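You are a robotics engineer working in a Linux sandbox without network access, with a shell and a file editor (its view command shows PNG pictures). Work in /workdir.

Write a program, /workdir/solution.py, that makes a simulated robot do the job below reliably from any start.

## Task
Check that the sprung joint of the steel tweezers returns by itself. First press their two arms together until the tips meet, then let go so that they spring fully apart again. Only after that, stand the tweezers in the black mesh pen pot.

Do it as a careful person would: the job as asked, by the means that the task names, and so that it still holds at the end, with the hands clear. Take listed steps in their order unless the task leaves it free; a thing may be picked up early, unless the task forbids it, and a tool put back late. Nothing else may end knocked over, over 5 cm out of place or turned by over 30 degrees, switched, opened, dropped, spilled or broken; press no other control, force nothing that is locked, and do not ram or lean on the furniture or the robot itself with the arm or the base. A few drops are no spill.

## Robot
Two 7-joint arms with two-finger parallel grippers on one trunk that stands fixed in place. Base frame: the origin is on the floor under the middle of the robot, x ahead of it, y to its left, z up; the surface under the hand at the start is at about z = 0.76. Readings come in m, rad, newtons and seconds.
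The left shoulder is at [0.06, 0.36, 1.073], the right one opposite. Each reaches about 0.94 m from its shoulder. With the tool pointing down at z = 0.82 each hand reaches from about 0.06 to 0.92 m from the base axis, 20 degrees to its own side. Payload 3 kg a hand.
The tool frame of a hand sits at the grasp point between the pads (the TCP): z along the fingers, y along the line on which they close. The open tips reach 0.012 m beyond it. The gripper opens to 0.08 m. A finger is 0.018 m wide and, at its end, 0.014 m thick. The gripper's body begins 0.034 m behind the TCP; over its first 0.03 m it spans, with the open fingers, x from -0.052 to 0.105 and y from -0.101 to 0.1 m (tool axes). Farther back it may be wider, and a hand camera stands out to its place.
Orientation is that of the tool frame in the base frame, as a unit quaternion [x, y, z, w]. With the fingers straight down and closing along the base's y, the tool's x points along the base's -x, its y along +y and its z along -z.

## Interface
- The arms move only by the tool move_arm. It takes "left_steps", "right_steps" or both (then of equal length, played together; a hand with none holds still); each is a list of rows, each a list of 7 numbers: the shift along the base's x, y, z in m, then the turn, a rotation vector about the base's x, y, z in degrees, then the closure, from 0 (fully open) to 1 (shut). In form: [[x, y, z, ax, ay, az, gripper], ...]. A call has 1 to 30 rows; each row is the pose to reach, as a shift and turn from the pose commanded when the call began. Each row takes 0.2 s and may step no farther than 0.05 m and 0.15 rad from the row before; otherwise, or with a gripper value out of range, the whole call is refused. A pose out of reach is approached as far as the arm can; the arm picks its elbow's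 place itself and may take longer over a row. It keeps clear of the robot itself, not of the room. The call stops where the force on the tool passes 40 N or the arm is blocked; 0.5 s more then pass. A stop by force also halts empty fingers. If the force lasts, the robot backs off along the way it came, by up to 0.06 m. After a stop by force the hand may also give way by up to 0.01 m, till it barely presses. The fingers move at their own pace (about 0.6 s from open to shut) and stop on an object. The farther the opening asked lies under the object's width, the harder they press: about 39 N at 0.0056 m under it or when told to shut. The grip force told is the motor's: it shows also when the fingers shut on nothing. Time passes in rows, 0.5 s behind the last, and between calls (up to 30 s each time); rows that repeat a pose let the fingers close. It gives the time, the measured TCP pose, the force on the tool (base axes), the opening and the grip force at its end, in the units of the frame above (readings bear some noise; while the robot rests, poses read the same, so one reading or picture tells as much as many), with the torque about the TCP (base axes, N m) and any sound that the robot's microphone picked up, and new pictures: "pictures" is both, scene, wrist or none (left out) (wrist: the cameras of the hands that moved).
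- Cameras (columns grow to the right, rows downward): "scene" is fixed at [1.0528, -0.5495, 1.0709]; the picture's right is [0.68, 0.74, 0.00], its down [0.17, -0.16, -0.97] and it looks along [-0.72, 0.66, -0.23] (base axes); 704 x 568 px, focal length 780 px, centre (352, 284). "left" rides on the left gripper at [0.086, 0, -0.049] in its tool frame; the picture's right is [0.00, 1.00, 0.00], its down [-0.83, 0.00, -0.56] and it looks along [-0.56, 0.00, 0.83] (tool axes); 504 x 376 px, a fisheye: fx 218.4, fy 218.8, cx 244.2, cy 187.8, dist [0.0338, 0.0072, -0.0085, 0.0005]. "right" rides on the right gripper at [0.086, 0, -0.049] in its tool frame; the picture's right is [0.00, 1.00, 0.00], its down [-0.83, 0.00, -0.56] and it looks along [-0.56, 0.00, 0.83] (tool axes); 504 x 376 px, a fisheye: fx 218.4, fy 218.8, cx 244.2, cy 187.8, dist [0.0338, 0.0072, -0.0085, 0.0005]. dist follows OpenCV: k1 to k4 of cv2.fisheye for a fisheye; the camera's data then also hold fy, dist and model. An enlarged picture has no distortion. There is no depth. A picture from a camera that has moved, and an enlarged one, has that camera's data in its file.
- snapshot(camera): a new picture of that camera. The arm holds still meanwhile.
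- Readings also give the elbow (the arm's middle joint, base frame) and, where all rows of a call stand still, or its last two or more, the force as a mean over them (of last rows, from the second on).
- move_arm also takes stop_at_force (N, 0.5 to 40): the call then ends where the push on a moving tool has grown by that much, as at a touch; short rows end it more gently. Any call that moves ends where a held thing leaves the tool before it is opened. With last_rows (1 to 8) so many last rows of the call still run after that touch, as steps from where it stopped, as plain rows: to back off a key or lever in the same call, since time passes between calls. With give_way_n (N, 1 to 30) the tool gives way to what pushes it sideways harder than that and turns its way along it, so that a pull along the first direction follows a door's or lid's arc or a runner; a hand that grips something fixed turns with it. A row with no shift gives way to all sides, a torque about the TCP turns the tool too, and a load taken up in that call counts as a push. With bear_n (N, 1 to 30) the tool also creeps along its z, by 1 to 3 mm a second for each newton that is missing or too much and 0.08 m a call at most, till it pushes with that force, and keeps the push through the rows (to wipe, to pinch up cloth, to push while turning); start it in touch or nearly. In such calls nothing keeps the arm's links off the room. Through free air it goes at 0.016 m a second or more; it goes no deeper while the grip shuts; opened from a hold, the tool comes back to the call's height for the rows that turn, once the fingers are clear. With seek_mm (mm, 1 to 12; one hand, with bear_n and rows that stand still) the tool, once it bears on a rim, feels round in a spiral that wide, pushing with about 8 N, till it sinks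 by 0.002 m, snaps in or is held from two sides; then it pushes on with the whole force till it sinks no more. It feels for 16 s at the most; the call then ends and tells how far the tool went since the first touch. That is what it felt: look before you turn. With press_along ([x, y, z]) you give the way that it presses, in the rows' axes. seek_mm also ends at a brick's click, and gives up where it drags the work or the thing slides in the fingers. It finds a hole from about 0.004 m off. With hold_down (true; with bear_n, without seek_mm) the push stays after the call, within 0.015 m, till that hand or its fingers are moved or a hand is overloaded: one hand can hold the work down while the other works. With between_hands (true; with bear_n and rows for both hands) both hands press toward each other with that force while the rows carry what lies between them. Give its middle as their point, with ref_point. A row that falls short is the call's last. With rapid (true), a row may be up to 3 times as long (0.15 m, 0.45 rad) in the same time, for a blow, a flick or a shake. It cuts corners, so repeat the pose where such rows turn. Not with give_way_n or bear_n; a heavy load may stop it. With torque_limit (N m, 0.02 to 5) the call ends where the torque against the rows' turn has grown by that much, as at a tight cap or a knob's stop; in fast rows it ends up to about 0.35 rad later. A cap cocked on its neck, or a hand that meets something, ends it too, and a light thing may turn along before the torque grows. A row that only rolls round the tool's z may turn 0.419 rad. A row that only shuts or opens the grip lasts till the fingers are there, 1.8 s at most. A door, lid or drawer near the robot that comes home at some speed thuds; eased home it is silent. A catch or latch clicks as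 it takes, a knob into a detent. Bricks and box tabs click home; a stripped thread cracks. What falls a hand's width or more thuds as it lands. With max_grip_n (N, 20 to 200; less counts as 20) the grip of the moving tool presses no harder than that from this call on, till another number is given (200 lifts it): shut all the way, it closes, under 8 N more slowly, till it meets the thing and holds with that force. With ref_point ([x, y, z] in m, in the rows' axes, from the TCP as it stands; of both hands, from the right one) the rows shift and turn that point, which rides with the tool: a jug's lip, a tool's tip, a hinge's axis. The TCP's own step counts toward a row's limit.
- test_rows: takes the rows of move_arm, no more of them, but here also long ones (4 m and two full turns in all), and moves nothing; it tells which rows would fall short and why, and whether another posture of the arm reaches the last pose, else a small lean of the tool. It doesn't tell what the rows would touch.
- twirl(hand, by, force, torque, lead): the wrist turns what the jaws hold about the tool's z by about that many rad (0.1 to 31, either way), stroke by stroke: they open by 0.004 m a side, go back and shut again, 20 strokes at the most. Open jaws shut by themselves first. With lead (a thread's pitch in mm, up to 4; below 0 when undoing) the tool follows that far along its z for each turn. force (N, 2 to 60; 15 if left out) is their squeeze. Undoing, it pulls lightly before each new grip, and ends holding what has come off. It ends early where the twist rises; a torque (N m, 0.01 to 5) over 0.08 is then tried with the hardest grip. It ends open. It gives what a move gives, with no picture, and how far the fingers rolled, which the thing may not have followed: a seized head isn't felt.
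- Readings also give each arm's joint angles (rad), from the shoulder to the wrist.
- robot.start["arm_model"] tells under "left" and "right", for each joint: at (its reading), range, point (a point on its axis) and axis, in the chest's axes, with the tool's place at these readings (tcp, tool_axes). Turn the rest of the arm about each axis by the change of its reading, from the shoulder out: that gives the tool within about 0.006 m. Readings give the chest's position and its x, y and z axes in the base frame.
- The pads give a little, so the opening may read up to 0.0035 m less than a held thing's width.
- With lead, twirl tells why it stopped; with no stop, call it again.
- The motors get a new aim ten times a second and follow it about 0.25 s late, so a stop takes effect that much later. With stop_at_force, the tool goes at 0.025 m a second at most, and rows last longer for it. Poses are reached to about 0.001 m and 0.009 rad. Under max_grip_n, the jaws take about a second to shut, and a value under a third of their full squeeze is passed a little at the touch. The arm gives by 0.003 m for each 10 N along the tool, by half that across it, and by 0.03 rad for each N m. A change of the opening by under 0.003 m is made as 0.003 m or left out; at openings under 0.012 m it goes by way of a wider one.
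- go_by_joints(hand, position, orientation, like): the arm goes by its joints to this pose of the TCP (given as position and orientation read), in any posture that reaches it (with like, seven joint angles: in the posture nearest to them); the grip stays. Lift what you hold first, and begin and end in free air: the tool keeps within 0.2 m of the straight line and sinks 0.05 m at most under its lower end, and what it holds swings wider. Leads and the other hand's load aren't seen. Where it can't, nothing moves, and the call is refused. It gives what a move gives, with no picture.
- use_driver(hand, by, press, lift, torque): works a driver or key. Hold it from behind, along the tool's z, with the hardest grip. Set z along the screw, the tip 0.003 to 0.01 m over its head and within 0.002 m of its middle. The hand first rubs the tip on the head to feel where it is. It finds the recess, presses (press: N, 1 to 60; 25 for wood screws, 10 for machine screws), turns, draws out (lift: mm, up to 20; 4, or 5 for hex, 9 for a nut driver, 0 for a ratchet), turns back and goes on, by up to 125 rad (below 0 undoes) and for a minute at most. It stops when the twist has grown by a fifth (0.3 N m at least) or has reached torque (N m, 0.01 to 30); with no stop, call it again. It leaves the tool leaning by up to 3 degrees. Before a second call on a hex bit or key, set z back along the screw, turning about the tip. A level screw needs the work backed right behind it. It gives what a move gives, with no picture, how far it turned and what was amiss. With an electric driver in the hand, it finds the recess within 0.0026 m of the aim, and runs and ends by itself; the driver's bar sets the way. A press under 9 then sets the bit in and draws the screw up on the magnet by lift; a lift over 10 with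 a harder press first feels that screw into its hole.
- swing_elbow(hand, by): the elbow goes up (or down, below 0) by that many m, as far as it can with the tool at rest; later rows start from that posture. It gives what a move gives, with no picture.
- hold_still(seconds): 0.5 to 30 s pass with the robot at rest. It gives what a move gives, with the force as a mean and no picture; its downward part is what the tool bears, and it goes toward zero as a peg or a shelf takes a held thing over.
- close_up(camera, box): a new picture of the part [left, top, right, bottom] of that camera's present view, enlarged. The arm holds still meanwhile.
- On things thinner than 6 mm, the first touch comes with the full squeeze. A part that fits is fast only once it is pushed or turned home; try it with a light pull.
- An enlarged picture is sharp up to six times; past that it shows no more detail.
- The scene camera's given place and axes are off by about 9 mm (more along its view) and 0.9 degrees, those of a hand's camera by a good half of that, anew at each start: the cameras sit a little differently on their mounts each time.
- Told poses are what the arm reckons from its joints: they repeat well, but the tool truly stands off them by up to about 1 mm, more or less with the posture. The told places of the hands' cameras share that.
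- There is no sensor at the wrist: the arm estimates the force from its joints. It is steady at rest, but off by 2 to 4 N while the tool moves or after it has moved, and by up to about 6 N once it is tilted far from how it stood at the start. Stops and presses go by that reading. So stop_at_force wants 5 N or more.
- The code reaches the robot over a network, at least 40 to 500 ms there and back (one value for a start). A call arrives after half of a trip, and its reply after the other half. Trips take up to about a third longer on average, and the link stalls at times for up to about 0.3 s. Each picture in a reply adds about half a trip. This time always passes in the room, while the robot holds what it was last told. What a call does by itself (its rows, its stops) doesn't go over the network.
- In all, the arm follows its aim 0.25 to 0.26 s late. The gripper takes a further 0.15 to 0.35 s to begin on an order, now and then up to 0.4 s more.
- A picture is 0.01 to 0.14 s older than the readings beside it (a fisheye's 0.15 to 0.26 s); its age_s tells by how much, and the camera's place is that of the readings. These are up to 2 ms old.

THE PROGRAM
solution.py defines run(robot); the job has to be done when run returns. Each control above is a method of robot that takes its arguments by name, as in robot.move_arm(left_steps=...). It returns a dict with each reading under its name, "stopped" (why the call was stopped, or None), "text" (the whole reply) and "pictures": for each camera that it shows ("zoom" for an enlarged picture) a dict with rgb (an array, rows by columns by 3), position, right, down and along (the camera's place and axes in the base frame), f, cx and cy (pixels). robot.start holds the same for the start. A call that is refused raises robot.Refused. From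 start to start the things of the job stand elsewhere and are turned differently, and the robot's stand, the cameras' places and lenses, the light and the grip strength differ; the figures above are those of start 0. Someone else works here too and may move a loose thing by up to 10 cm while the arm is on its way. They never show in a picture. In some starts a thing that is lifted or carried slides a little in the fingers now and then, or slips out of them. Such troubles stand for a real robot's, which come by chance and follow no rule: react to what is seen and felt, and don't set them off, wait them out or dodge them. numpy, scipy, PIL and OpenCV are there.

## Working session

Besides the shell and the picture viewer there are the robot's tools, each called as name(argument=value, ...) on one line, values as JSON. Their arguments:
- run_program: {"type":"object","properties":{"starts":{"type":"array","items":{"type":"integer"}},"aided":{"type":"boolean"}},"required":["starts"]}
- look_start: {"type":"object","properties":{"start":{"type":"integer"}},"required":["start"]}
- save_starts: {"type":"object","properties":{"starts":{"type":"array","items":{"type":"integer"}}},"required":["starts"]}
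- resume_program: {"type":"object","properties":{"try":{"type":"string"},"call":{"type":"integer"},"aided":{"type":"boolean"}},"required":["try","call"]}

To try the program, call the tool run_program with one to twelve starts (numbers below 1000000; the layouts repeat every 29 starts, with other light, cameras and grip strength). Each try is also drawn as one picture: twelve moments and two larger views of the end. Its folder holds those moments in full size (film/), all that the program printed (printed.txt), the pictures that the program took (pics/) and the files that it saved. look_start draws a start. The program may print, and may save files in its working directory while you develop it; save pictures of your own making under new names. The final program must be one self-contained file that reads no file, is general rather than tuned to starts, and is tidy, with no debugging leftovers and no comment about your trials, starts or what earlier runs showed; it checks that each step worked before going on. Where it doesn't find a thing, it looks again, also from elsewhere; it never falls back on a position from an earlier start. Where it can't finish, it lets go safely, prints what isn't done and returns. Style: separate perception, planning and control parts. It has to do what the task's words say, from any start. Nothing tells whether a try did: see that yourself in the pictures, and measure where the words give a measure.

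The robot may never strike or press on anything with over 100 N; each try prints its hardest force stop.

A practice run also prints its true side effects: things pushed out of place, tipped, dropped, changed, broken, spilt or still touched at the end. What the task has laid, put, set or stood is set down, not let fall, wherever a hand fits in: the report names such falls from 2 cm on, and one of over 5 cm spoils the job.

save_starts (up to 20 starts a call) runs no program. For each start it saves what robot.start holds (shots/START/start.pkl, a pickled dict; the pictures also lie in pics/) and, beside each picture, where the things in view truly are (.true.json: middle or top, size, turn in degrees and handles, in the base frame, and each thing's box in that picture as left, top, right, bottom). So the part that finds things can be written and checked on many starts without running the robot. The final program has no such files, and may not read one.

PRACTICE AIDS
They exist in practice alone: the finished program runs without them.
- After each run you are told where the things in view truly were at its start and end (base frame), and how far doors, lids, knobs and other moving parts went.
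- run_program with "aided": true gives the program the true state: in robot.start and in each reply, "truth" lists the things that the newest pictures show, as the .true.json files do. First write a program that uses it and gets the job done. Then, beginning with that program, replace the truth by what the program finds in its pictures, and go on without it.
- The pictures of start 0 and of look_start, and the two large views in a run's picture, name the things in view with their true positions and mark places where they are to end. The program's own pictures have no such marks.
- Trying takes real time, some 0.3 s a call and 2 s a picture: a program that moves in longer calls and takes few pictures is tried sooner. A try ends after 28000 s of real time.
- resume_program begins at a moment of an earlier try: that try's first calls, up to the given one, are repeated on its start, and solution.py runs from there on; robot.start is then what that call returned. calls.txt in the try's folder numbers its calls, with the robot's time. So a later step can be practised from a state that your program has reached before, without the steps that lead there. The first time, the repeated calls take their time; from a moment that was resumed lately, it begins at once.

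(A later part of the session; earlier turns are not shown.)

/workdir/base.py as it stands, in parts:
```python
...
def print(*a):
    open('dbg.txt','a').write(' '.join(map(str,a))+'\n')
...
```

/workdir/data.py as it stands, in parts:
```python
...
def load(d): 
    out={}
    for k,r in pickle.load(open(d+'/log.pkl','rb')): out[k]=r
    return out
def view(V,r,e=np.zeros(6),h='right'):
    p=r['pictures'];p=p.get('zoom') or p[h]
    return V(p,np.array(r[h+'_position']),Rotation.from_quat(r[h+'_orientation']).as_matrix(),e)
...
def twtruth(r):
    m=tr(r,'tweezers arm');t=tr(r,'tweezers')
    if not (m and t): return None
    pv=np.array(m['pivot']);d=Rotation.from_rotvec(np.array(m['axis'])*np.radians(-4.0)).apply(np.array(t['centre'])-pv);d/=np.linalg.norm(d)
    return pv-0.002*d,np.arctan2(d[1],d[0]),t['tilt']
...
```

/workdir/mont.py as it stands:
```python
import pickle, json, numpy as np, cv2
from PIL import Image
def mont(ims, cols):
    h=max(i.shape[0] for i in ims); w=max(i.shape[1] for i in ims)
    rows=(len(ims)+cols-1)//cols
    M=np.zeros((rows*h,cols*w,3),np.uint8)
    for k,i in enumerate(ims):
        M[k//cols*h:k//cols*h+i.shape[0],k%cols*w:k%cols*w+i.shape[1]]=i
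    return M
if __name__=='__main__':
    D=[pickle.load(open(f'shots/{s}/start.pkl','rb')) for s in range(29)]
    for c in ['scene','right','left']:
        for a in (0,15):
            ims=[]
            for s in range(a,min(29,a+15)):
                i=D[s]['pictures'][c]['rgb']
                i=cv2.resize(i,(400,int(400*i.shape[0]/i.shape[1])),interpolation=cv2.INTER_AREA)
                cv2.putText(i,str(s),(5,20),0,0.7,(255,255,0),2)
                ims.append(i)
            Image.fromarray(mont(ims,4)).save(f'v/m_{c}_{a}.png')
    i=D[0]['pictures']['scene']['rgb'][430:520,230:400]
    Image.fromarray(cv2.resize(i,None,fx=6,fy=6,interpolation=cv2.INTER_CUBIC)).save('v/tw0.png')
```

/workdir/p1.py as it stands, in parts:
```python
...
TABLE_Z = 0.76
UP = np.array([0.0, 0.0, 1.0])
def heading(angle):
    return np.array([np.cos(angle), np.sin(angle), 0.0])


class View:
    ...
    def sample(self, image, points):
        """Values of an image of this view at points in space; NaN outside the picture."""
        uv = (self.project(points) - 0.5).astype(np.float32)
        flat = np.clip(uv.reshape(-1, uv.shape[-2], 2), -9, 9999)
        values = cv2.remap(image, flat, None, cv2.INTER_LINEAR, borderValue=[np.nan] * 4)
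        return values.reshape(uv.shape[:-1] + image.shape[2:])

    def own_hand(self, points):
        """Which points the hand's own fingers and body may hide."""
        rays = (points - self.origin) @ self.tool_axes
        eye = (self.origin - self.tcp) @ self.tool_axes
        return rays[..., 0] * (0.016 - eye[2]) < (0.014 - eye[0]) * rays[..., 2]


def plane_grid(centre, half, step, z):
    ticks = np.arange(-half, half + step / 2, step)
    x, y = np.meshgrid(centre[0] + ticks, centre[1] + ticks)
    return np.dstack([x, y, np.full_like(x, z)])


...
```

View /workdir/v/a.png

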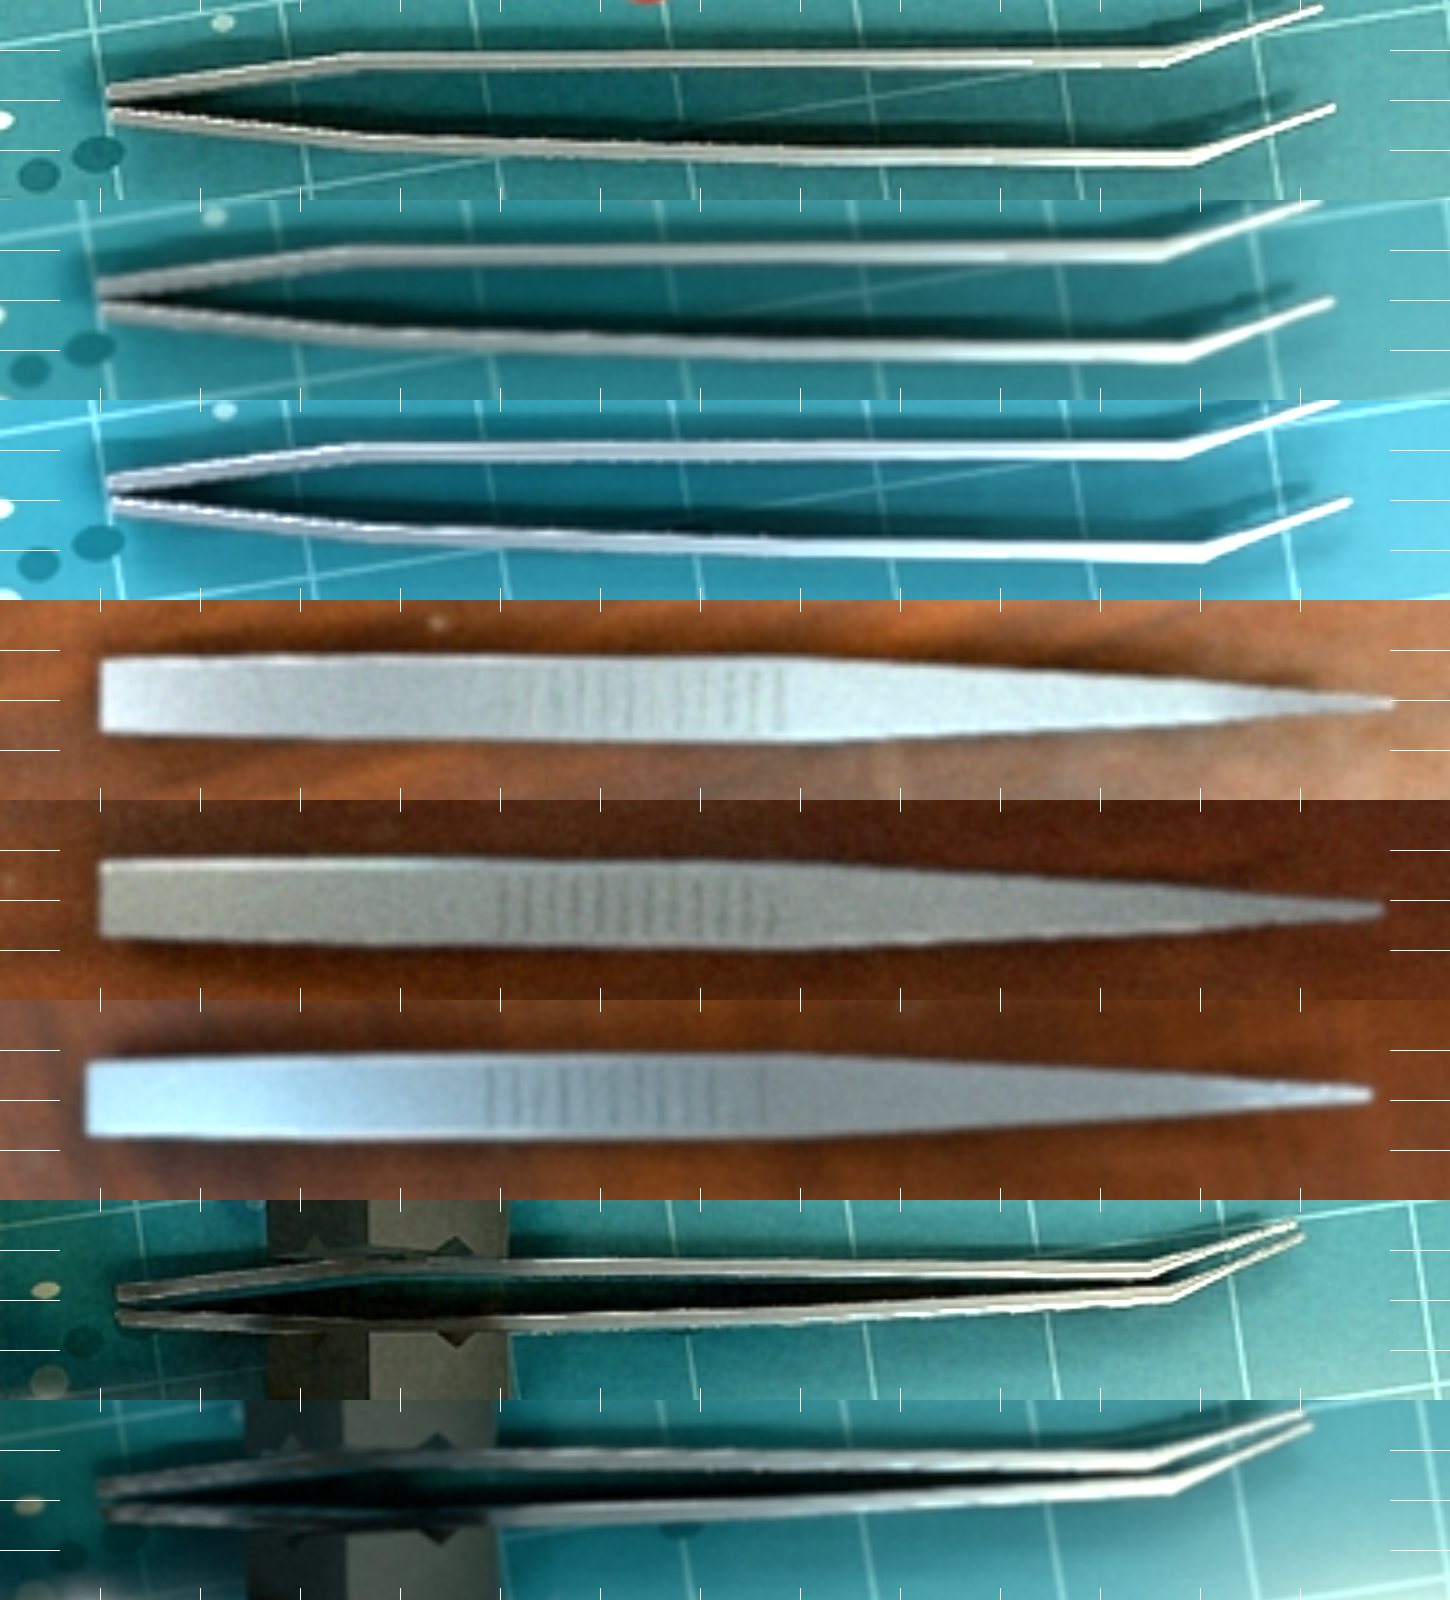

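```bash
cd /workdir; cat > p2.py <<'E'
from p1 import *
from dataclasses import dataclass
from functools import cached_property
from itertools import product

LENGTH = 0.124
LYING_Z = TABLE_Z + 0.0055
FULL_SPREAD = np.radians(4.0)


def steel_image(view):
    """High where the picture is bright and colourless, as steel is."""
    return view.rgb.min(2) / (view.rgb.max(2) + 20)


def outline(kind, pitch=2.5):
    """Cross-sections of the tweezers seen from above, in m from the heel.

    kind is 0 for tweezers that lie flat; on edge it is 1 with the tips bent to the left, -1 to the right.
    Gives each section's place (along, left, up), half width and arm (1 left, -1 right, 0 both)."""
    if kind == 0:
        s = np.arange(1, 123, pitch)
        rows = [[s, 0 * s, np.interp(s, [0, 25, 108], [1, 4, 6]), np.interp(s, [0, 25, 70, 108, 124], [3.7, 4.1, 4.1, 2, .5]), 0 * s]]
    else:
        rows = []
        for arm, bend, tip in ((1, 106.5, 122), (-1, 109, 123.5)):
            s = np.arange(1, tip, pitch)
            left = np.interp(s, [0, 25, 70, bend, tip], [.9 * arm, 4 * arm, 4.7 * arm, 5 * arm, 5 * arm + 5.1])
            rows.append([s, kind * left, np.interp(s, [70, 124], [4, .5]), np.interp(s, [bend, tip], [.8, .4]), 0 * s + kind * arm])
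    table = np.hstack(rows).T
    return table[:, :3] / 1000, table[:, 3] / 1000, table[:, 4]


def climb(score, start, steps, rounds=5):
    """Maximise a score of many parameter rows at once, on ever finer grids."""
    best, steps = np.array(start, float), np.array(steps, float)
    offsets = np.array(list(product(*[(0, -1, 1, -2, 2) if step else (0,) for step in steps])))
    for _ in range(rounds):
        tries = best + offsets * steps
        scores = score(tries)
        best, steps = tries[np.argmax(scores)], steps * 0.55
    return best, scores.max()


@dataclass
class Tweezers:
    heel: np.ndarray
    azimuth: float
    kind: int
    score: float
    squeeze: float = 0.0

    def point(self, along):
        return self.heel + along * heading(self.azimuth)


def stripe_evidence(view, image, centres, across, half):
    """How much brighter than both of its sides the image is at each cross-section: -0.2 to 1."""
    inner, outer = np.maximum(half - 0.001, 0)[:, None] * across, (half + 0.0012)[:, None] * across
    sides = [view.sample(image, centres + s * inner) - view.sample(image, centres + s * outer) for s in (1, -1)]
    return np.tanh(np.maximum(np.nan_to_num(np.minimum(*sides)) / 0.15, -0.2))


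def fit_lying(view, image, guess, kind, may_squeeze=False):
    places, half, arm = outline(kind)
    beyond = np.c_[[-0.002, -0.004, -0.006, 0.127, 0.129, 0.131], np.zeros(6), np.full(6, 0.002)]
    weight = np.r_[np.full(len(half), 1 / len(half)), np.full(6, -0.015)]
    places, half, arm = np.r_[places, beyond], np.r_[half, [half[0]] * 3, [0.0005] * 3], np.r_[arm, np.zeros(6)]
    middle, along, left = guess.point(LENGTH / 2), heading(guess.azimuth), heading(guess.azimuth + np.pi / 2)

    def score(x):
        s = places[:, 0] - LENGTH / 2
        t = places[:, 1] - arm * places[:, 0] * x[:, 3:4] * FULL_SPREAD / 2 + x[:, 1:2] + x[:, 2:3] * s
        centres = middle + (s + x[:, :1])[..., None] * along + t[..., None] * left + places[:, 2:] * UP
        return stripe_evidence(view, image, centres, left, half) @ weight

    x, best = climb(score, [0, 0, 0, guess.squeeze], [0.003, 0.0008, 0.015, 0.25 * may_squeeze], 6)
    azimuth = guess.azimuth + x[2]
    return Tweezers(middle + x[0] * along + x[1] * left - LENGTH / 2 * heading(azimuth), azimuth, kind, best, x[3])


def tweezers_guesses(view, image, centre, half_size):
    """Rough places of the tweezers: their outlines slid over the table at every turn."""
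    step, found = 0.001, []
    margin = int(LENGTH / step) + 2
    square = plane_grid(np.zeros(2), half_size + LENGTH / 2, step, 0.0)
    middle = np.r_[centre[:2], LYING_Z]
    shapes = {kind: outline(kind, 6) for kind in (0, 1)}
    for azimuth in np.radians(np.arange(0, 180, 2.5)):
        grid = square @ Rotation.from_rotvec(azimuth * UP).as_matrix().T + middle
        top = view.sample(image, grid + 0.004 * UP)
        top = cv2.blur(np.where(np.isfinite(top) & ~view.own_hand(grid), top, 1).astype(np.float32), (5, 1))
        stripes = {}
        for width in (1, 2, 3, 4):
            sides = [np.roll(top, s * (width - 1), 0) - np.roll(top, s * (width + 1 + (width > 1)), 0) for s in (1, -1)]
            stripes[width] = cv2.dilate(np.tanh(np.maximum(np.minimum(*sides), 0) / 0.1), np.ones((3, 1)))
        size = len(top) - margin
        for (kind, (places, half, _)), way in product(shapes.items(), (1, -1)):
            total = 0
            for (s, t, _), width in zip(places, half):
                column, row = (int(round(v / step)) + margin // 2 for v in (way * (s - LENGTH / 2), t))
                total = total + stripes[max(1, round(width / step))][row:row + size, column:column + size]
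            _, peak, _, (column, row) = cv2.minMaxLoc(total / len(half))
            turn = azimuth + np.pi * (way < 0)
            found.append(Tweezers(grid[row + margin // 2, column + margin // 2] - LENGTH / 2 * heading(turn), turn, kind, peak))
    return found


def find_tweezers(view, centre, half_size):
    image = steel_image(view)
    guesses = tweezers_guesses(view, image, centre, half_size)
    fits = []
    for kinds in ((0,), (1, -1)):
        for guess in sorted((g for g in guesses if g.kind == kinds[0]), key=lambda g: -g.score)[:6]:
            fits += [fit_lying(view, image, guess, kind) for kind in kinds]
    best = max(fits, key=lambda fit: fit.score)
    find_tweezers.fits=fits
    return fit_lying(view, image, best, best.kind)
E
cat > t3.py <<'E'
from p2 import *; from data import *; import time,sys
E=pickle.load(open('cal.pkl','rb'))
cases=[(d,k) for d in R1[:8] for k in ('top180z','topz')]+[(d,k%i) for d in R2 for i in range(1,6) for k in ('sz%d','tz%d')]
res={}
for d,k in cases:
    L=load(d)
    if k not in L: continue
    r=L[k];v=view(View,r,E[d]);T=twtruth(r);t=time.time()
    f=find_tweezers(v,v.origin,0.2 if k[0]=='s' or '180' in k else 0.06)
    other=max([g.score for g in find_tweezers.fits if np.linalg.norm(g.point(.06)-f.point(.06))>0.02]+[0])
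    rev=max([g.score for g in find_tweezers.fits if np.cos(g.azimuth-f.azimuth)<0]+[0])
    if T is None: print(d[5:],k,'none',round(f.score,2));continue
    e=f.heel-T[0];da=np.degrees((f.azimuth-T[1]+np.pi)%(2*np.pi)-np.pi)
    print('%s %s kind %d/%d sc %.2f oth %.2f rev %.2f err %.1f %.1f %.1f'%(d[14:],k,f.kind,round(np.cos(np.radians(T[2]))),f.score,other,rev,e@heading(T[1])*1e3,e@heading(T[1]+np.pi/2)*1e3,da),'%.1fs'%(time.time()-t) if k=='sz1' else '')
E
python3 t3.py
```

```text
0 top180z kind 1/1 sc 0.98 oth 0.41 rev 0.65 err 0.3 -0.0 -0.5 
0 topz kind 1/1 sc 0.98 oth 0.29 rev 0.69 err 1.3 -0.2 -0.1 
1 top180z kind 1/1 sc 0.97 oth 0.33 rev 0.64 err -0.7 0.4 -0.5 
1 topz kind 1/1 sc 0.98 oth 0.43 rev 0.69 err -1.8 0.2 -0.5 
22 top180z kind 1/1 sc 0.98 oth 0.34 rev 0.65 err 0.0 0.7 -0.6 
22 topz kind 1/1 sc 0.99 oth 0.33 rev 0.69 err 0.4 0.5 -0.4 
26 top180z kind 1/1 sc 0.95 oth 0.36 rev 0.58 err 2.0 1.7 -0.6 
26 topz kind 1/1 sc 0.99 oth 0.28 rev 0.66 err 2.5 1.6 -0.3 
10 top180z kind 1/1 sc 0.96 oth 0.45 rev 0.61 err 1.0 0.6 -0.4 
10 topz kind 1/1 sc 0.99 oth 0.54 rev 0.68 err 1.3 0.3 -0.3 
11 top180z kind 1/1 sc 0.93 oth 0.51 rev 0.56 err 0.3 0.2 -0.3 
11 topz kind 1/1 sc 0.98 oth 0.42 rev 0.66 err 1.2 0.3 -0.1 
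12 top180z kind 1/1 sc 0.96 oth 0.34 rev 0.62 err 0.1 0.3 -0.3 
12 topz kind 1/1 sc 0.99 oth 0.45 rev 0.67 err 0.8 -0.0 -0.1 
13 top180z kind 1/1 sc 0.97 oth 0.31 rev 0.62 err 0.2 1.0 -0.5 
13 topz kind 1/1 sc 0.98 oth 0.00 rev 0.67 err 1.3 0.9 -0.2 
14 sz1 kind 1/1 sc 0.34 oth 0.34 rev 0.34 err 9.3 115.7 4.9 1.6s
14 tz1 kind 1/1 sc 0.97 oth 0.43 rev 0.62 err 0.8 2.1 -0.6 
14 sz2 kind 0/0 sc 0.84 oth 0.58 rev 0.58 err 1.4 0.8 -0.5 
14 tz2 kind 0/0 sc 0.97 oth 0.73 rev 0.75 err 1.0 0.5 -0.7 
14 sz3 kind 0/0 sc 0.95 oth 0.34 rev 0.71 err 1.0 0.2 -0.5 
14 tz3 kind 0/0 sc 1.01 oth 0.78 rev 0.81 err -0.8 1.7 -0.4 
14 sz4 kind 0/0 sc 0.96 oth 0.34 rev 0.74 err 1.3 1.9 -0.9 
14 tz4 kind 0/0 sc 1.00 oth 0.78 rev 0.81 err 0.4 1.9 -1.5 
14 sz5 kind 0/0 sc 0.95 oth 0.35 rev 0.73 err -0.8 3.2 -0.8 
15 sz1 kind 0/0 sc 0.96 oth 0.16 rev 0.73 err 2.7 -1.1 -1.2 1.6s
15 tz1 kind 0/0 sc 1.01 oth 0.09 rev 0.80 err 1.5 -0.2 -0.4 
15 sz2 kind 0/0 sc 0.99 oth 0.71 rev 0.73 err 1.0 -1.1 -0.4 
15 tz2 kind 0/0 sc 1.01 oth 0.80 rev 0.80 err 1.1 0.5 -0.8 
15 sz3 kind 0/0 sc 0.93 oth 0.28 rev 0.68 err 0.7 1.8 0.7 
15 tz3 kind 0/0 sc 1.01 oth 0.22 rev 0.81 err 0.8 1.1 0.3 
15 sz4 kind 0/0 sc 0.95 oth 0.36 rev 0.74 err 0.6 1.9 0.3 
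15 tz4 kind 0/0 sc 1.00 oth 0.35 rev 0.82 err 1.9 0.2 1.1 
15 sz5 kind 1/1 sc 0.91 oth 0.35 rev 0.50 err 3.0 -0.8 -0.4 
16 sz1 kind -1/-1 sc 0.98 oth 0.54 rev 0.64 err 0.4 -0.6 0.6 1.6s
16 tz1 kind -1/-1 sc 0.99 oth 0.27 rev 0.65 err 4.1 -1.6 0.3 
16 sz2 kind -1/-1 sc 0.99 oth 0.33 rev 0.64 err 1.7 0.4 0.3 
16 tz2 kind -1/-1 sc 0.98 oth 0.43 rev 0.69 err 2.4 -1.1 0.0 
16 sz3 kind -1/-1 sc 0.99 oth 0.26 rev 0.65 err 3.3 -0.6 -0.0 
16 tz3 kind -1/-1 sc 0.99 oth 0.27 rev 0.70 err 2.9 -1.7 0.2 
16 sz4 kind -1/-1 sc 0.94 oth 0.19 rev 0.60 err 0.6 -1.6 0.5 
16 tz4 kind -1/-1 sc 0.99 oth 0.26 rev 0.67 err 2.0 -0.5 0.8 
16 sz5 kind -1/0 sc 0.26 oth 0.18 rev 0.26 err -2.2 -289.2 -18.6 
17 sz1 kind 0/0 sc 0.96 oth 0.62 rev 0.63 err -2.1 0.1 0.2 1.8s
17 tz1 kind 0/0 sc 0.99 oth 0.77 rev 0.77 err 1.3 -0.3 0.5 
17 sz2 kind 0/0 sc 0.90 oth 0.57 rev 0.57 err -1.1 0.5 0.2 
17 tz2 kind 0/0 sc 0.98 oth 0.65 rev 0.65 err -0.4 -0.1 0.1 
17 sz3 kind 0/0 sc 0.94 oth 0.37 rev 0.75 err 0.1 0.0 0.1 
17 tz3 kind 0/0 sc 0.99 oth 0.75 rev 0.76 err -1.4 0.3 -0.1 
17 sz4 kind 0/0 sc 0.88 oth 0.36 rev 0.36 err 0.5 1.7 -0.4 
18 sz1 kind 1/1 sc 0.98 oth 0.31 rev 0.64 err -0.1 1.8 -1.2 1.7s
18 tz1 kind 1/1 sc 0.99 oth 0.31 rev 0.69 err 1.3 0.6 -0.7 
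18 sz2 kind 1/-1 sc 0.30 oth 0.27 rev 0.28 err -98.2 48.0 -22.8 
18 tz2 kind -1/-1 sc 0.96 oth 0.34 rev 0.59 err 2.0 -0.1 0.8 
18 sz3 kind -1/-1 sc 0.98 oth 0.32 rev 0.63 err 1.9 -0.3 -0.5 
18 tz3 kind -1/-1 sc 0.99 oth 0.31 rev 0.70 err -0.6 -0.8 0.0 
19 sz1 kind 0/0 sc 1.01 oth 0.10 rev 0.71 err 3.8 -1.1 -0.4 1.7s
19 tz1 kind 0/0 sc 1.01 oth 0.79 rev 0.82 err 2.8 1.4 -0.3 
19 sz2 kind 0/0 sc 1.01 oth 0.76 rev 0.79 err 2.5 -0.4 0.2 
19 tz2 kind 0/0 sc 1.02 oth 0.81 rev 0.83 err 1.7 1.0 -0.4 
19 sz3 kind 0/0 sc 0.76 oth 0.28 rev 0.72 err 88.8 3.6 -178.5 
19 tz3 kind 0/0 sc 1.02 oth 0.81 rev 0.83 err 0.3 1.2 0.6 
19 sz4 kind 0/0 sc 0.99 oth 0.73 rev 0.81 err 0.3 -1.5 0.0 
19 tz4 kind 0/0 sc 1.01 oth 0.33 rev 0.84 err 1.5 -0.1 0.2 
19 sz5 kind 0/0 sc 1.01 oth 0.34 rev 0.80 err 2.2 1.6 -0.2 
```

```bash
cd /workdir && ls && echo ---- && cat base.py && echo ---- && cat aided2.py
```

```text
aided1.py
aided2.py
base.py
cal.pkl
data.py
drop.py
dropsum.py
kin.py
mont.py
p1.py
p2.py
pics
reach.py
runs
sh2.py
shots
show.py
solution.py
start0
summ.py
t1.py
t2.py
t3.py
v
----
import numpy as np, pickle, time
from scipy.spatial.transform import Rotation as Rot
rad=np.radians
def print(*a):
    open('dbg.txt','a').write(' '.join(map(str,a))+'\n')
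def tool(az,tilt,roll=0):
    h=np.array([np.cos(az),np.sin(az),0]);u=np.array([0,0,1.])
    z=h*np.sin(tilt)-u*np.cos(tilt);x=h*np.cos(tilt)+u*np.sin(tilt)
    return Rot.from_rotvec(h*roll).as_matrix()@np.c_[x,np.cross(z,x),z]
def hd(az): return np.array([np.cos(az),np.sin(az),0])
class A:
    def __init__(s,robot):
        s.r=robot;s.roll=s.roll0=0;s.last=robot.start;s.g={'left':0,'right':0};s.log=[('start',dict(robot.start))];s.at={'left':(np.pi,0),'right':(np.pi,0)}
    def pose(s,h):
        return np.array(s.last[h+'_position']),Rot.from_quat(s.last[h+'_orientation']).as_matrix()
    def go(s,h,p,az=None,tilt=None,g=None,step=0.04,**k):
        p0,R0=s.pose(h);a0,t0=s.at[h];az=a0 if az is None else az;tilt=t0 if tilt is None else tilt
        p=np.array(p,float);s.g[h]=s.g[h] if g is None else g
        n=max(1,int(np.ceil(max(np.linalg.norm(p-p0)/step,np.hypot(az-a0,tilt-t0)/0.125))))
        way=[(p0+(p-p0)*i/n,tool(a0+(az-a0)*i/n,t0+(tilt-t0)*i/n,s.roll0+(s.roll-s.roll0)*i/n)) for i in range(1,n+1)]
        while way:
            p0,R0=s.pose(h)
            rows=[[*map(float,q-p0),*map(float,Rot.from_matrix(R@R0.T).as_rotvec(degrees=True)),s.g[h]] for q,R in way[:20]];way=way[20:]
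            s.last=s.r.move_arm(**{h+'_steps':rows},**k)
            if s.last['stopped']: print('  stop',s.last['t'],s.last['stopped'][:90],s.last[h+'_position']);break
        s.at[h]=(az,tilt);s.roll0=s.roll
        e=np.linalg.norm(s.pose(h)[0]-p)
        if e>0.003 and not s.last['stopped']: print('  off',e,s.last['text'][-300:])
        return s.last
    def grip(s,h,g,n=3,**k):
        s.g[h]=g
        s.last=s.r.move_arm(**{h+'_steps':[[0,0,0,0,0,0,g]]*n},**k)
    def snap(s,cam,name,box=None):
        r=s.r.snapshot(camera=cam) if box is None else s.r.close_up(camera=cam,box=[int(b) for b in box])
        s.log.append((name,{**s.last,**r}))
        pickle.dump(s.log,open('log.pkl','wb'))
        return r
def project(c,P):
    d=np.asarray(P)-c['position'];x,y,z=d@c['right'],d@c['down'],d@c['along']
    if c.get('model')=='fisheye':
        r=np.hypot(x,y);th=np.arctan2(r,z);k=c['dist'];td=th*(1+k[0]*th**2+k[1]*th**4+k[2]*th**6+k[3]*th**8)
        return np.stack([c['cx']+c['f']*td*x/r,c['cy']+c['fy']*td*y/r],-1)
    return np.stack([c['cx']+c['f']*x/z,c['cy']+c.get('fy',c['f'])*y/z],-1)
def truth(r,name):
    return [x for x in r['truth'] if x['name']==name and 'centre' in x]
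----
def run(robot):
    a=A(robot);H='right';T={}
    def upd(r,name):
        for k in ('tweezers','tweezers arm','pen pot'):
            t=truth(r,k)
            if t:T[k]=t[0]
        p,R=a.pose(H);t=T['tweezers'];m=T['tweezers arm']
        print(name,a.last['t'],'tw',t['centre'],t['yaw'],t['tilt'],m['now'],'intool',np.round((np.array(m['pivot'])-p)@R*1000),np.round((np.array(t['centre'])-p)@R*1000),'pot',T['pen pot']['centre'][:2],'w',a.last[H+'_gripper_width'],a.last[H+'_wrist_force'])
    def look(name,box=None):
        r=a.snap(H,name,box);upd(r,name);return r
    def tw():
        az=rad(T['tweezers']['yaw']+90-6.9);return np.array(T['tweezers arm']['pivot'])-0.002*hd(az),az
    k=int(robot.start['left_position'][0]*1e4)%4;LAM=[7,12][k%2];ROLL=[0,-3][k//2];print('variant',LAM,ROLL)
    upd(robot.start,'start')
    a.go('left',[0.40,0.62,1.12])
    P,az=tw();c=P+0.06*hd(az)
    a.go(H,c-0.042*hd(np.pi)+[0,0,0.2],np.pi,rad(35));look('top180');look('top180z',[114,58,374,318])
    P,az=tw();c=P+0.06*hd(az)
    a.go(H,c-0.042*hd(az)+[0,0,0.12],az,rad(35));look('top');look('topz',[144,88,344,288])
    def straddle(s,name):
        for k in range(3):
            P,az=tw();p=P+s*hd(az);p[2]=0.80
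            a.go(H,p,az,g=0.6);look(name+'_over')
            if np.linalg.norm(tw()[0]-P)<0.003:break
        a.go(H,p-[0,0,0.03],stop_at_force=6,step=0.005)
        q=a.pose(H)[0];a.go(H,q+[0,0,0.001]);return q
    q=straddle(0.06,'sq')
    box=[194,70,294,170]
    look('astride');look('before',box)
    a.grip(H,1,max_grip_n=20);look('shut',box)
    a.grip(H,0.6);look('after',box)
    a.go(H,q+[0,0,0.025])
    q=straddle(0.030,'pick')
    a.grip(H,1,max_grip_n=200);look('grip');hb=[174,40,314,360];look('gripz',hb)
    a.go(H,q+[0,0,0.04]);look('lift')
    a.go(H,np.r_[q[:2],0.98]);look('high')
    for k in range(3):
        P=np.array(T['pen pot']['centre']);v=P[:2]-[0.06,-0.36];b=np.arctan2(v[1],v[0]);r=np.hypot(*v)
        az=b+np.pi+rad(np.interp(r,[0.3,0.55,0.85],[140,90,30]))
        if k==0:
            a.go(H,np.r_[P[:2],0.99]+0.06*hd(az),az,rad(-10));look('potview')
            if np.linalg.norm(P-T['pen pot']['centre'])>0.003: continue
        lam=rad(LAM);tilt=-(rad(55)-lam);a.roll=rad(ROLL);R=tool(az,tilt,a.roll)
        tips=0.094*np.array([np.cos(rad(35)),0,np.sin(rad(35))])+0.0125*np.array([-np.sin(rad(35)),0,np.cos(rad(35))])
        end=np.r_[P[:2],0.764]+(-0.025+0.094*np.tan(lam))*hd(az)-R@tips;end+=((P-end)@hd(az+np.pi/2))*hd(az+np.pi/2)
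        a.go(H,end+[0,0,0.115],az,tilt);look('hover');look('hoverz',hb)
        if np.linalg.norm(P-T['pen pot']['centre'])<0.003:break
    print(a.last[H+'_joint angles'])
    a.go(H,end+[0,0,0.06],step=0.02);look('mouth')
    a.go(H,end+[0,0,0.012],stop_at_force=8,step=0.01);a.go(H,end-[0,0,0.008],stop_at_force=5,step=0.002);print('end',end,a.pose(H)[0]);look('down');a.go(H,a.pose(H)[0]+[0,0,0.0005])
    s=project(robot.start['pictures']['scene'],P+[0,0,0.04]);sb=np.clip([s[0]-110,s[1]-110,s[0]+110,s[1]+110],0,[704,568,704,568])
    a.snap('scene','downs',sb)
    a.grip(H,0.825,n=5);look('free')
    p,R=a.pose(H)
    a.go(H,p-0.03*R[:,2]+[0,0,0.02],step=0.01)
    a.roll=0;a.go(H,np.r_[P[:2],0.98]+0.0*hd(az),az,rad(10));look('end');look('endz',[144,88,344,288])
    a.snap('scene','ends',sb)
```

```bash
cd /workdir && cat p1.py && echo ------- && cat p2.py && echo ------ && cat data.py && echo ----- && cat sh2.py && cat show.py && ls runs
```

```text
import cv2
import numpy as np
from scipy.optimize import least_squares, minimize
from scipy.spatial.transform import Rotation

TABLE_Z = 0.76
UP = np.array([0.0, 0.0, 1.0])


def heading(angle):
    return np.array([np.cos(angle), np.sin(angle), 0.0])


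class View:
    """One picture of a hand camera, with the pose of the tool that carried it."""

    def __init__(self, picture, tcp, tool_axes, mount_error=np.zeros(6)):
        self.picture = picture
        self.rgb = np.asarray(picture["rgb"], np.float32)
        self.tcp, self.tool_axes = tcp, tool_axes
        told = np.column_stack([picture[k] for k in ("right", "down", "along")])
        self.origin = np.asarray(picture["position"]) + tool_axes @ mount_error[:3]
        self.axes = Rotation.from_rotvec(tool_axes @ mount_error[3:]).as_matrix() @ told

    def corrected(self, mount_error):
        return View(self.picture, self.tcp, self.tool_axes, mount_error)

    def project(self, points):
        p = self.picture
        x, y, z = np.moveaxis((points - self.origin) @ self.axes, -1, 0)
        if p.get("model") == "fisheye":
            r = np.hypot(x, y) + 1e-12
            angle = np.arctan2(r, z)
            scale = angle * np.polyval([*p["dist"][::-1], 1.0], angle ** 2) / r
            scale = np.where(angle < 1.1, scale, 1e4)
        else:
            scale = 1.0 / np.maximum(z, 1e-4)
        return np.stack([p["cx"] + p["f"] * scale * x, p["cy"] + p.get("fy", p["f"]) * scale * y], -1)

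    def sample(self, image, points):
        """Values of an image of this view at points in space; NaN outside the picture."""
        uv = (self.project(points) - 0.5).astype(np.float32)
        flat = np.clip(uv.reshape(-1, uv.shape[-2], 2), -9, 9999)
        values = cv2.remap(image, flat, None, cv2.INTER_LINEAR, borderValue=[np.nan] * 4)
        return values.reshape(uv.shape[:-1] + image.shape[2:])

    def own_hand(self, points):
        """Which points the hand's own fingers and body may hide."""
        rays = (points - self.origin) @ self.tool_axes
        eye = (self.origin - self.tcp) @ self.tool_axes
        return rays[..., 0] * (0.016 - eye[2]) < (0.014 - eye[0]) * rays[..., 2]


def plane_grid(centre, half, step, z):
    ticks = np.arange(-half, half + step / 2, step)
    x, y = np.meshgrid(centre[0] + ticks, centre[1] + ticks)
    return np.dstack([x, y, np.full_like(x, z)])


def table_texture(view, grid):
    points_hidden = view.own_hand(grid)
    grey = view.sample(np.log(view.rgb.mean(2) + 10), grid)
    valid = np.isfinite(grey) & ~points_hidden
    grey = np.nan_to_num(grey)
    detail = cv2.GaussianBlur(grey, (0, 0), 1.2) - cv2.GaussianBlur(grey, (0, 0), 6)
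    detail /= np.sqrt(cv2.GaussianBlur(detail ** 2, (0, 0), 8)) + 0.01
    return np.clip(128 + 40 * detail, 0, 255).astype(np.uint8), cv2.erode(valid.astype(np.uint8), np.ones((25, 25)))


def matched_rays(a, b):
    """Tool-frame rays of two views towards the same spots of the table."""
    step = 0.001
    grid = plane_grid((a.origin + b.origin) / 2, 0.25, step, TABLE_Z)
    (first, valid_a), (second, valid_b) = table_texture(a, grid), table_texture(b, grid)
    spots = cv2.goodFeaturesToTrack(first, 300, 0.02, 9, mask=valid_a & valid_b, blockSize=9)
    if spots is None:
        return np.zeros((0, 3)), np.zeros((0, 3))
    flow = dict(winSize=(25, 25), maxLevel=2)
    there, found, error = cv2.calcOpticalFlowPyrLK(first, second, spots, None, **flow)
    back = cv2.calcOpticalFlowPyrLK(second, first, there, None, **flow)[0]
    good = (found[:, 0] > 0) & (np.linalg.norm(back - spots, axis=2)[:, 0] < 0.5) & (error[:, 0] < 16)
    rays = []
    for view, pixels in ((a, spots), (b, there)):
        points = grid[0, 0] + step * np.c_[pixels[good, 0], np.zeros(good.sum())]
        rays.append((points - view.origin) @ view.tool_axes)
    return rays


def calibrate(views, dbg=False):
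    pairs = [(a, b, *matched_rays(a, b)) for i, a in enumerate(views) for b in views[:i]]

    def on_table(view, rays, x):
        origin = view.origin + view.tool_axes @ x[:3]
        rays = Rotation.from_rotvec(x[3:6]).apply(rays) @ view.tool_axes.T
        return origin + rays * (TABLE_Z + x[6] - origin[2]) / rays[:, 2:], rays[:, :2] / rays[:, 2:]

    def misfit(x):
        parts = [x / [0.005, 0.005, 0.005, 0.01, 0.01, 0.01, 0.002]]
        for a, b, rays_a, rays_b in pairs:
            (at_a, slope_a), (at_b, slope_b) = on_table(a, rays_a, x), on_table(b, rays_b, x)
            gap, parallax = (at_a - at_b)[:, :2], slope_a - slope_b
            height = -(gap * parallax).sum(1) / ((parallax ** 2).sum(1) + 0.04)
            parts += [(gap + height[:, None] * parallax).ravel() / 0.0006, height / 0.003]
        return np.concatenate(parts)

    fit = least_squares(misfit, np.zeros(7), loss="soft_l1", x_scale=0.005)
    fit = least_squares(misfit, fit.x, loss="cauchy", x_scale=0.005)
    if dbg: print([len(p[2]) for p in pairs], np.median(np.abs(fit.fun)).round(2), (fit.x*1000).round(1))
    return fit.x[:6]
-------
from p1 import *
from dataclasses import dataclass
from functools import cached_property
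from itertools import product

LENGTH = 0.124
LYING_Z = TABLE_Z + 0.0055
FULL_SPREAD = np.radians(4.0)


def steel_image(view):
    """High where the picture is bright and colourless, as steel is."""
    return view.rgb.min(2) / (view.rgb.max(2) + 20)


def outline(kind, pitch=2.5):
    """Cross-sections of the tweezers seen from above, in m from the heel.

    kind is 0 for tweezers that lie flat; on edge it is 1 with the tips bent to the left, -1 to the right.
    Gives each section's place (along, left, up), half width and arm (1 left, -1 right, 0 both)."""
    if kind == 0:
        s = np.arange(1, 123, pitch)
        rows = [[s, 0 * s, np.interp(s, [0, 25, 108], [1, 4, 6]), np.interp(s, [0, 25, 70, 108, 124], [3.7, 4.1, 4.1, 2, .5]), 0 * s]]
    else:
        rows = []
        for arm, bend, tip in ((1, 106.5, 122), (-1, 109, 123.5)):
            s = np.arange(1, tip, pitch)
            left = np.interp(s, [0, 25, 70, bend, tip], [.9 * arm, 4 * arm, 4.7 * arm, 5 * arm, 5 * arm + 5.1])
            rows.append([s, kind * left, np.interp(s, [70, 124], [4, .5]), np.interp(s, [bend, tip], [.8, .4]), 0 * s + kind * arm])
    table = np.hstack(rows).T
    return table[:, :3] / 1000, table[:, 3] / 1000, table[:, 4]


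def climb(score, start, steps, rounds=5):
    """Maximise a score of many parameter rows at once, on ever finer grids."""
    best, steps = np.array(start, float), np.array(steps, float)
    offsets = np.array(list(product(*[(0, -1, 1, -2, 2) if step else (0,) for step in steps])))
    for _ in range(rounds):
        tries = best + offsets * steps
        scores = score(tries)
        best, steps = tries[np.argmax(scores)], steps * 0.55
    return best, scores.max()


@dataclass
class Tweezers:
    heel: np.ndarray
    azimuth: float
    kind: int
    score: float
    squeeze: float = 0.0

    def point(self, along):
        return self.heel + along * heading(self.azimuth)


def stripe_evidence(view, image, centres, across, half):
    """How much brighter than both of its sides the image is at each cross-section: -0.2 to 1."""
    inner, outer = np.maximum(half - 0.001, 0)[:, None] * across, (half + 0.0012)[:, None] * across
    sides = [view.sample(image, centres + s * inner) - view.sample(image, centres + s * outer) for s in (1, -1)]
    return np.tanh(np.maximum(np.nan_to_num(np.minimum(*sides)) / 0.15, -0.2))


def fit_lying(view, image, guess, kind, may_squeeze=False):
    places, half, arm = outline(kind)
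    beyond = np.c_[[-0.002, -0.004, -0.006, 0.127, 0.129, 0.131], np.zeros(6), np.full(6, 0.002)]
    weight = np.r_[np.full(len(half), 1 / len(half)), np.full(6, -0.015)]
    places, half, arm = np.r_[places, beyond], np.r_[half, [half[0]] * 3, [0.0005] * 3], np.r_[arm, np.zeros(6)]
    middle, along, left = guess.point(LENGTH / 2), heading(guess.azimuth), heading(guess.azimuth + np.pi / 2)

    def score(x):
        s = places[:, 0] - LENGTH / 2
        t = places[:, 1] - arm * places[:, 0] * x[:, 3:4] * FULL_SPREAD / 2 + x[:, 1:2] + x[:, 2:3] * s
        centres = middle + (s + x[:, :1])[..., None] * along + t[..., None] * left + places[:, 2:] * UP
        return stripe_evidence(view, image, centres, left, half) @ weight

    x, best = climb(score, [0, 0, 0, guess.squeeze], [0.003, 0.0008, 0.015, 0.25 * may_squeeze], 6)
    azimuth = guess.azimuth + x[2]
    return Tweezers(middle + x[0] * along + x[1] * left - LENGTH / 2 * heading(azimuth), azimuth, kind, best, x[3])


def tweezers_guesses(view, image, centre, half_size):
    """Rough places of the tweezers: their outlines slid over the table at every turn."""
    step, found = 0.001, []
    margin = int(LENGTH / step) + 2
    square = plane_grid(np.zeros(2), half_size + LENGTH / 2, step, 0.0)
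    middle = np.r_[centre[:2], LYING_Z]
    shapes = {kind: outline(kind, 6) for kind in (0, 1)}
    for azimuth in np.radians(np.arange(0, 180, 2.5)):
        grid = square @ Rotation.from_rotvec(azimuth * UP).as_matrix().T + middle
        top = view.sample(image, grid + 0.004 * UP)
        top = cv2.blur(np.where(np.isfinite(top) & ~view.own_hand(grid), top, 1).astype(np.float32), (5, 1))
        stripes = {}
        for width in (1, 2, 3, 4):
            sides = [np.roll(top, s * (width - 1), 0) - np.roll(top, s * (width + 1 + (width > 1)), 0) for s in (1, -1)]
            stripes[width] = cv2.dilate(np.tanh(np.maximum(np.minimum(*sides), 0) / 0.1), np.ones((3, 1)))
        size = len(top) - margin
        for (kind, (places, half, _)), way in product(shapes.items(), (1, -1)):
            total = 0
            for (s, t, _), width in zip(places, half):
                column, row = (int(round(v / step)) + margin // 2 for v in (way * (s - LENGTH / 2), t))
                total = total + stripes[max(1, round(width / step))][row:row + size, column:column + size]
            _, peak, _, (column, row) = cv2.minMaxLoc(total / len(half))
            turn = azimuth + np.pi * (way < 0)
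            found.append(Tweezers(grid[row + margin // 2, column + margin // 2] - LENGTH / 2 * heading(turn), turn, kind, peak))
    return found


def find_tweezers(view, centre, half_size):
    image = steel_image(view)
    guesses = tweezers_guesses(view, image, centre, half_size)
    fits = []
    for kinds in ((0,), (1, -1)):
        for guess in sorted((g for g in guesses if g.kind == kinds[0]), key=lambda g: -g.score)[:6]:
            fits += [fit_lying(view, image, guess, kind) for kind in kinds]
    best = max(fits, key=lambda fit: fit.score)
    find_tweezers.fits=fits
    return fit_lying(view, image, best, best.kind)
------
import pickle, glob, numpy as np
from scipy.spatial.transform import Rotation
def load(d): 
    out={}
    for k,r in pickle.load(open(d+'/log.pkl','rb')): out[k]=r
    return out
def view(V,r,e=np.zeros(6),h='right'):
    p=r['pictures'];p=p.get('zoom') or p[h]
    return V(p,np.array(r[h+'_position']),Rotation.from_quat(r[h+'_orientation']).as_matrix(),e)
def tr(r,n):
    t=[x for x in r['truth'] if x['name']==n and 'centre' in x]
    return t[0] if t else None
def twtruth(r):
    m=tr(r,'tweezers arm');t=tr(r,'tweezers')
    if not (m and t): return None
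    pv=np.array(m['pivot']);d=Rotation.from_rotvec(np.array(m['axis'])*np.radians(-4.0)).apply(np.array(t['centre'])-pv);d/=np.linalg.norm(d)
    return pv-0.002*d,np.arctan2(d[1],d[0]),t['tilt']
R1=sorted(glob.glob('runs/005_*')+glob.glob('runs/006_*'));R2=sorted(glob.glob('runs/007_*'))
-----
import sys, pickle, numpy as np, cv2
from PIL import Image
from mont import mont
out=sys.argv[1];cols=int(sys.argv[2]);W=int(sys.argv[3]);names=sys.argv[4].split(',')
ims=[]
for f in sys.argv[5:]:
    L=pickle.load(open(f+'/log.pkl','rb'))
    for n in names:
        for k,r in L:
            if k==n:
                i=list(r['pictures'].values())[0]['rgb'];s=W/max(i.shape[:2])
                i=cv2.resize(i,None,fx=s,fy=s,interpolation=cv2.INTER_AREA if s<1 else cv2.INTER_CUBIC)
                cv2.putText(i,f.split('start')[-1]+' '+n,(5,15),0,0.5,(255,255,0),1)
                ims.append(i)
Image.fromarray(mont(ims,cols)).save(out)
import sys, numpy as np, cv2
from PIL import Image
from mont import mont
out=sys.argv[1];cols=int(sys.argv[2]);W=int(sys.argv[3])
ims=[]
for f in sys.argv[4:]:
    i=np.array(Image.open(f).convert('RGB'))
    i=cv2.resize(i,(W,int(W*i.shape[0]/i.shape[1])),interpolation=cv2.INTER_AREA if W<i.shape[1] else cv2.INTER_CUBIC)
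    cv2.putText(i,'/'.join(f.split('/')[-3::2])[:-4],(5,15),0,0.5,(255,255,0),1)
    ims.append(i)
Image.fromarray(mont(ims,cols)).save(out)
003_start0
004_start0
005_start0
005_start1
005_start22
005_start26
006_start10
006_start11
006_start12
006_start13
006_start2
006_start3
006_start4
006_start5
006_start6
006_start7
006_start8
006_start9
007_start14
007_start15
007_start16
007_start17
007_start18
007_start19
```

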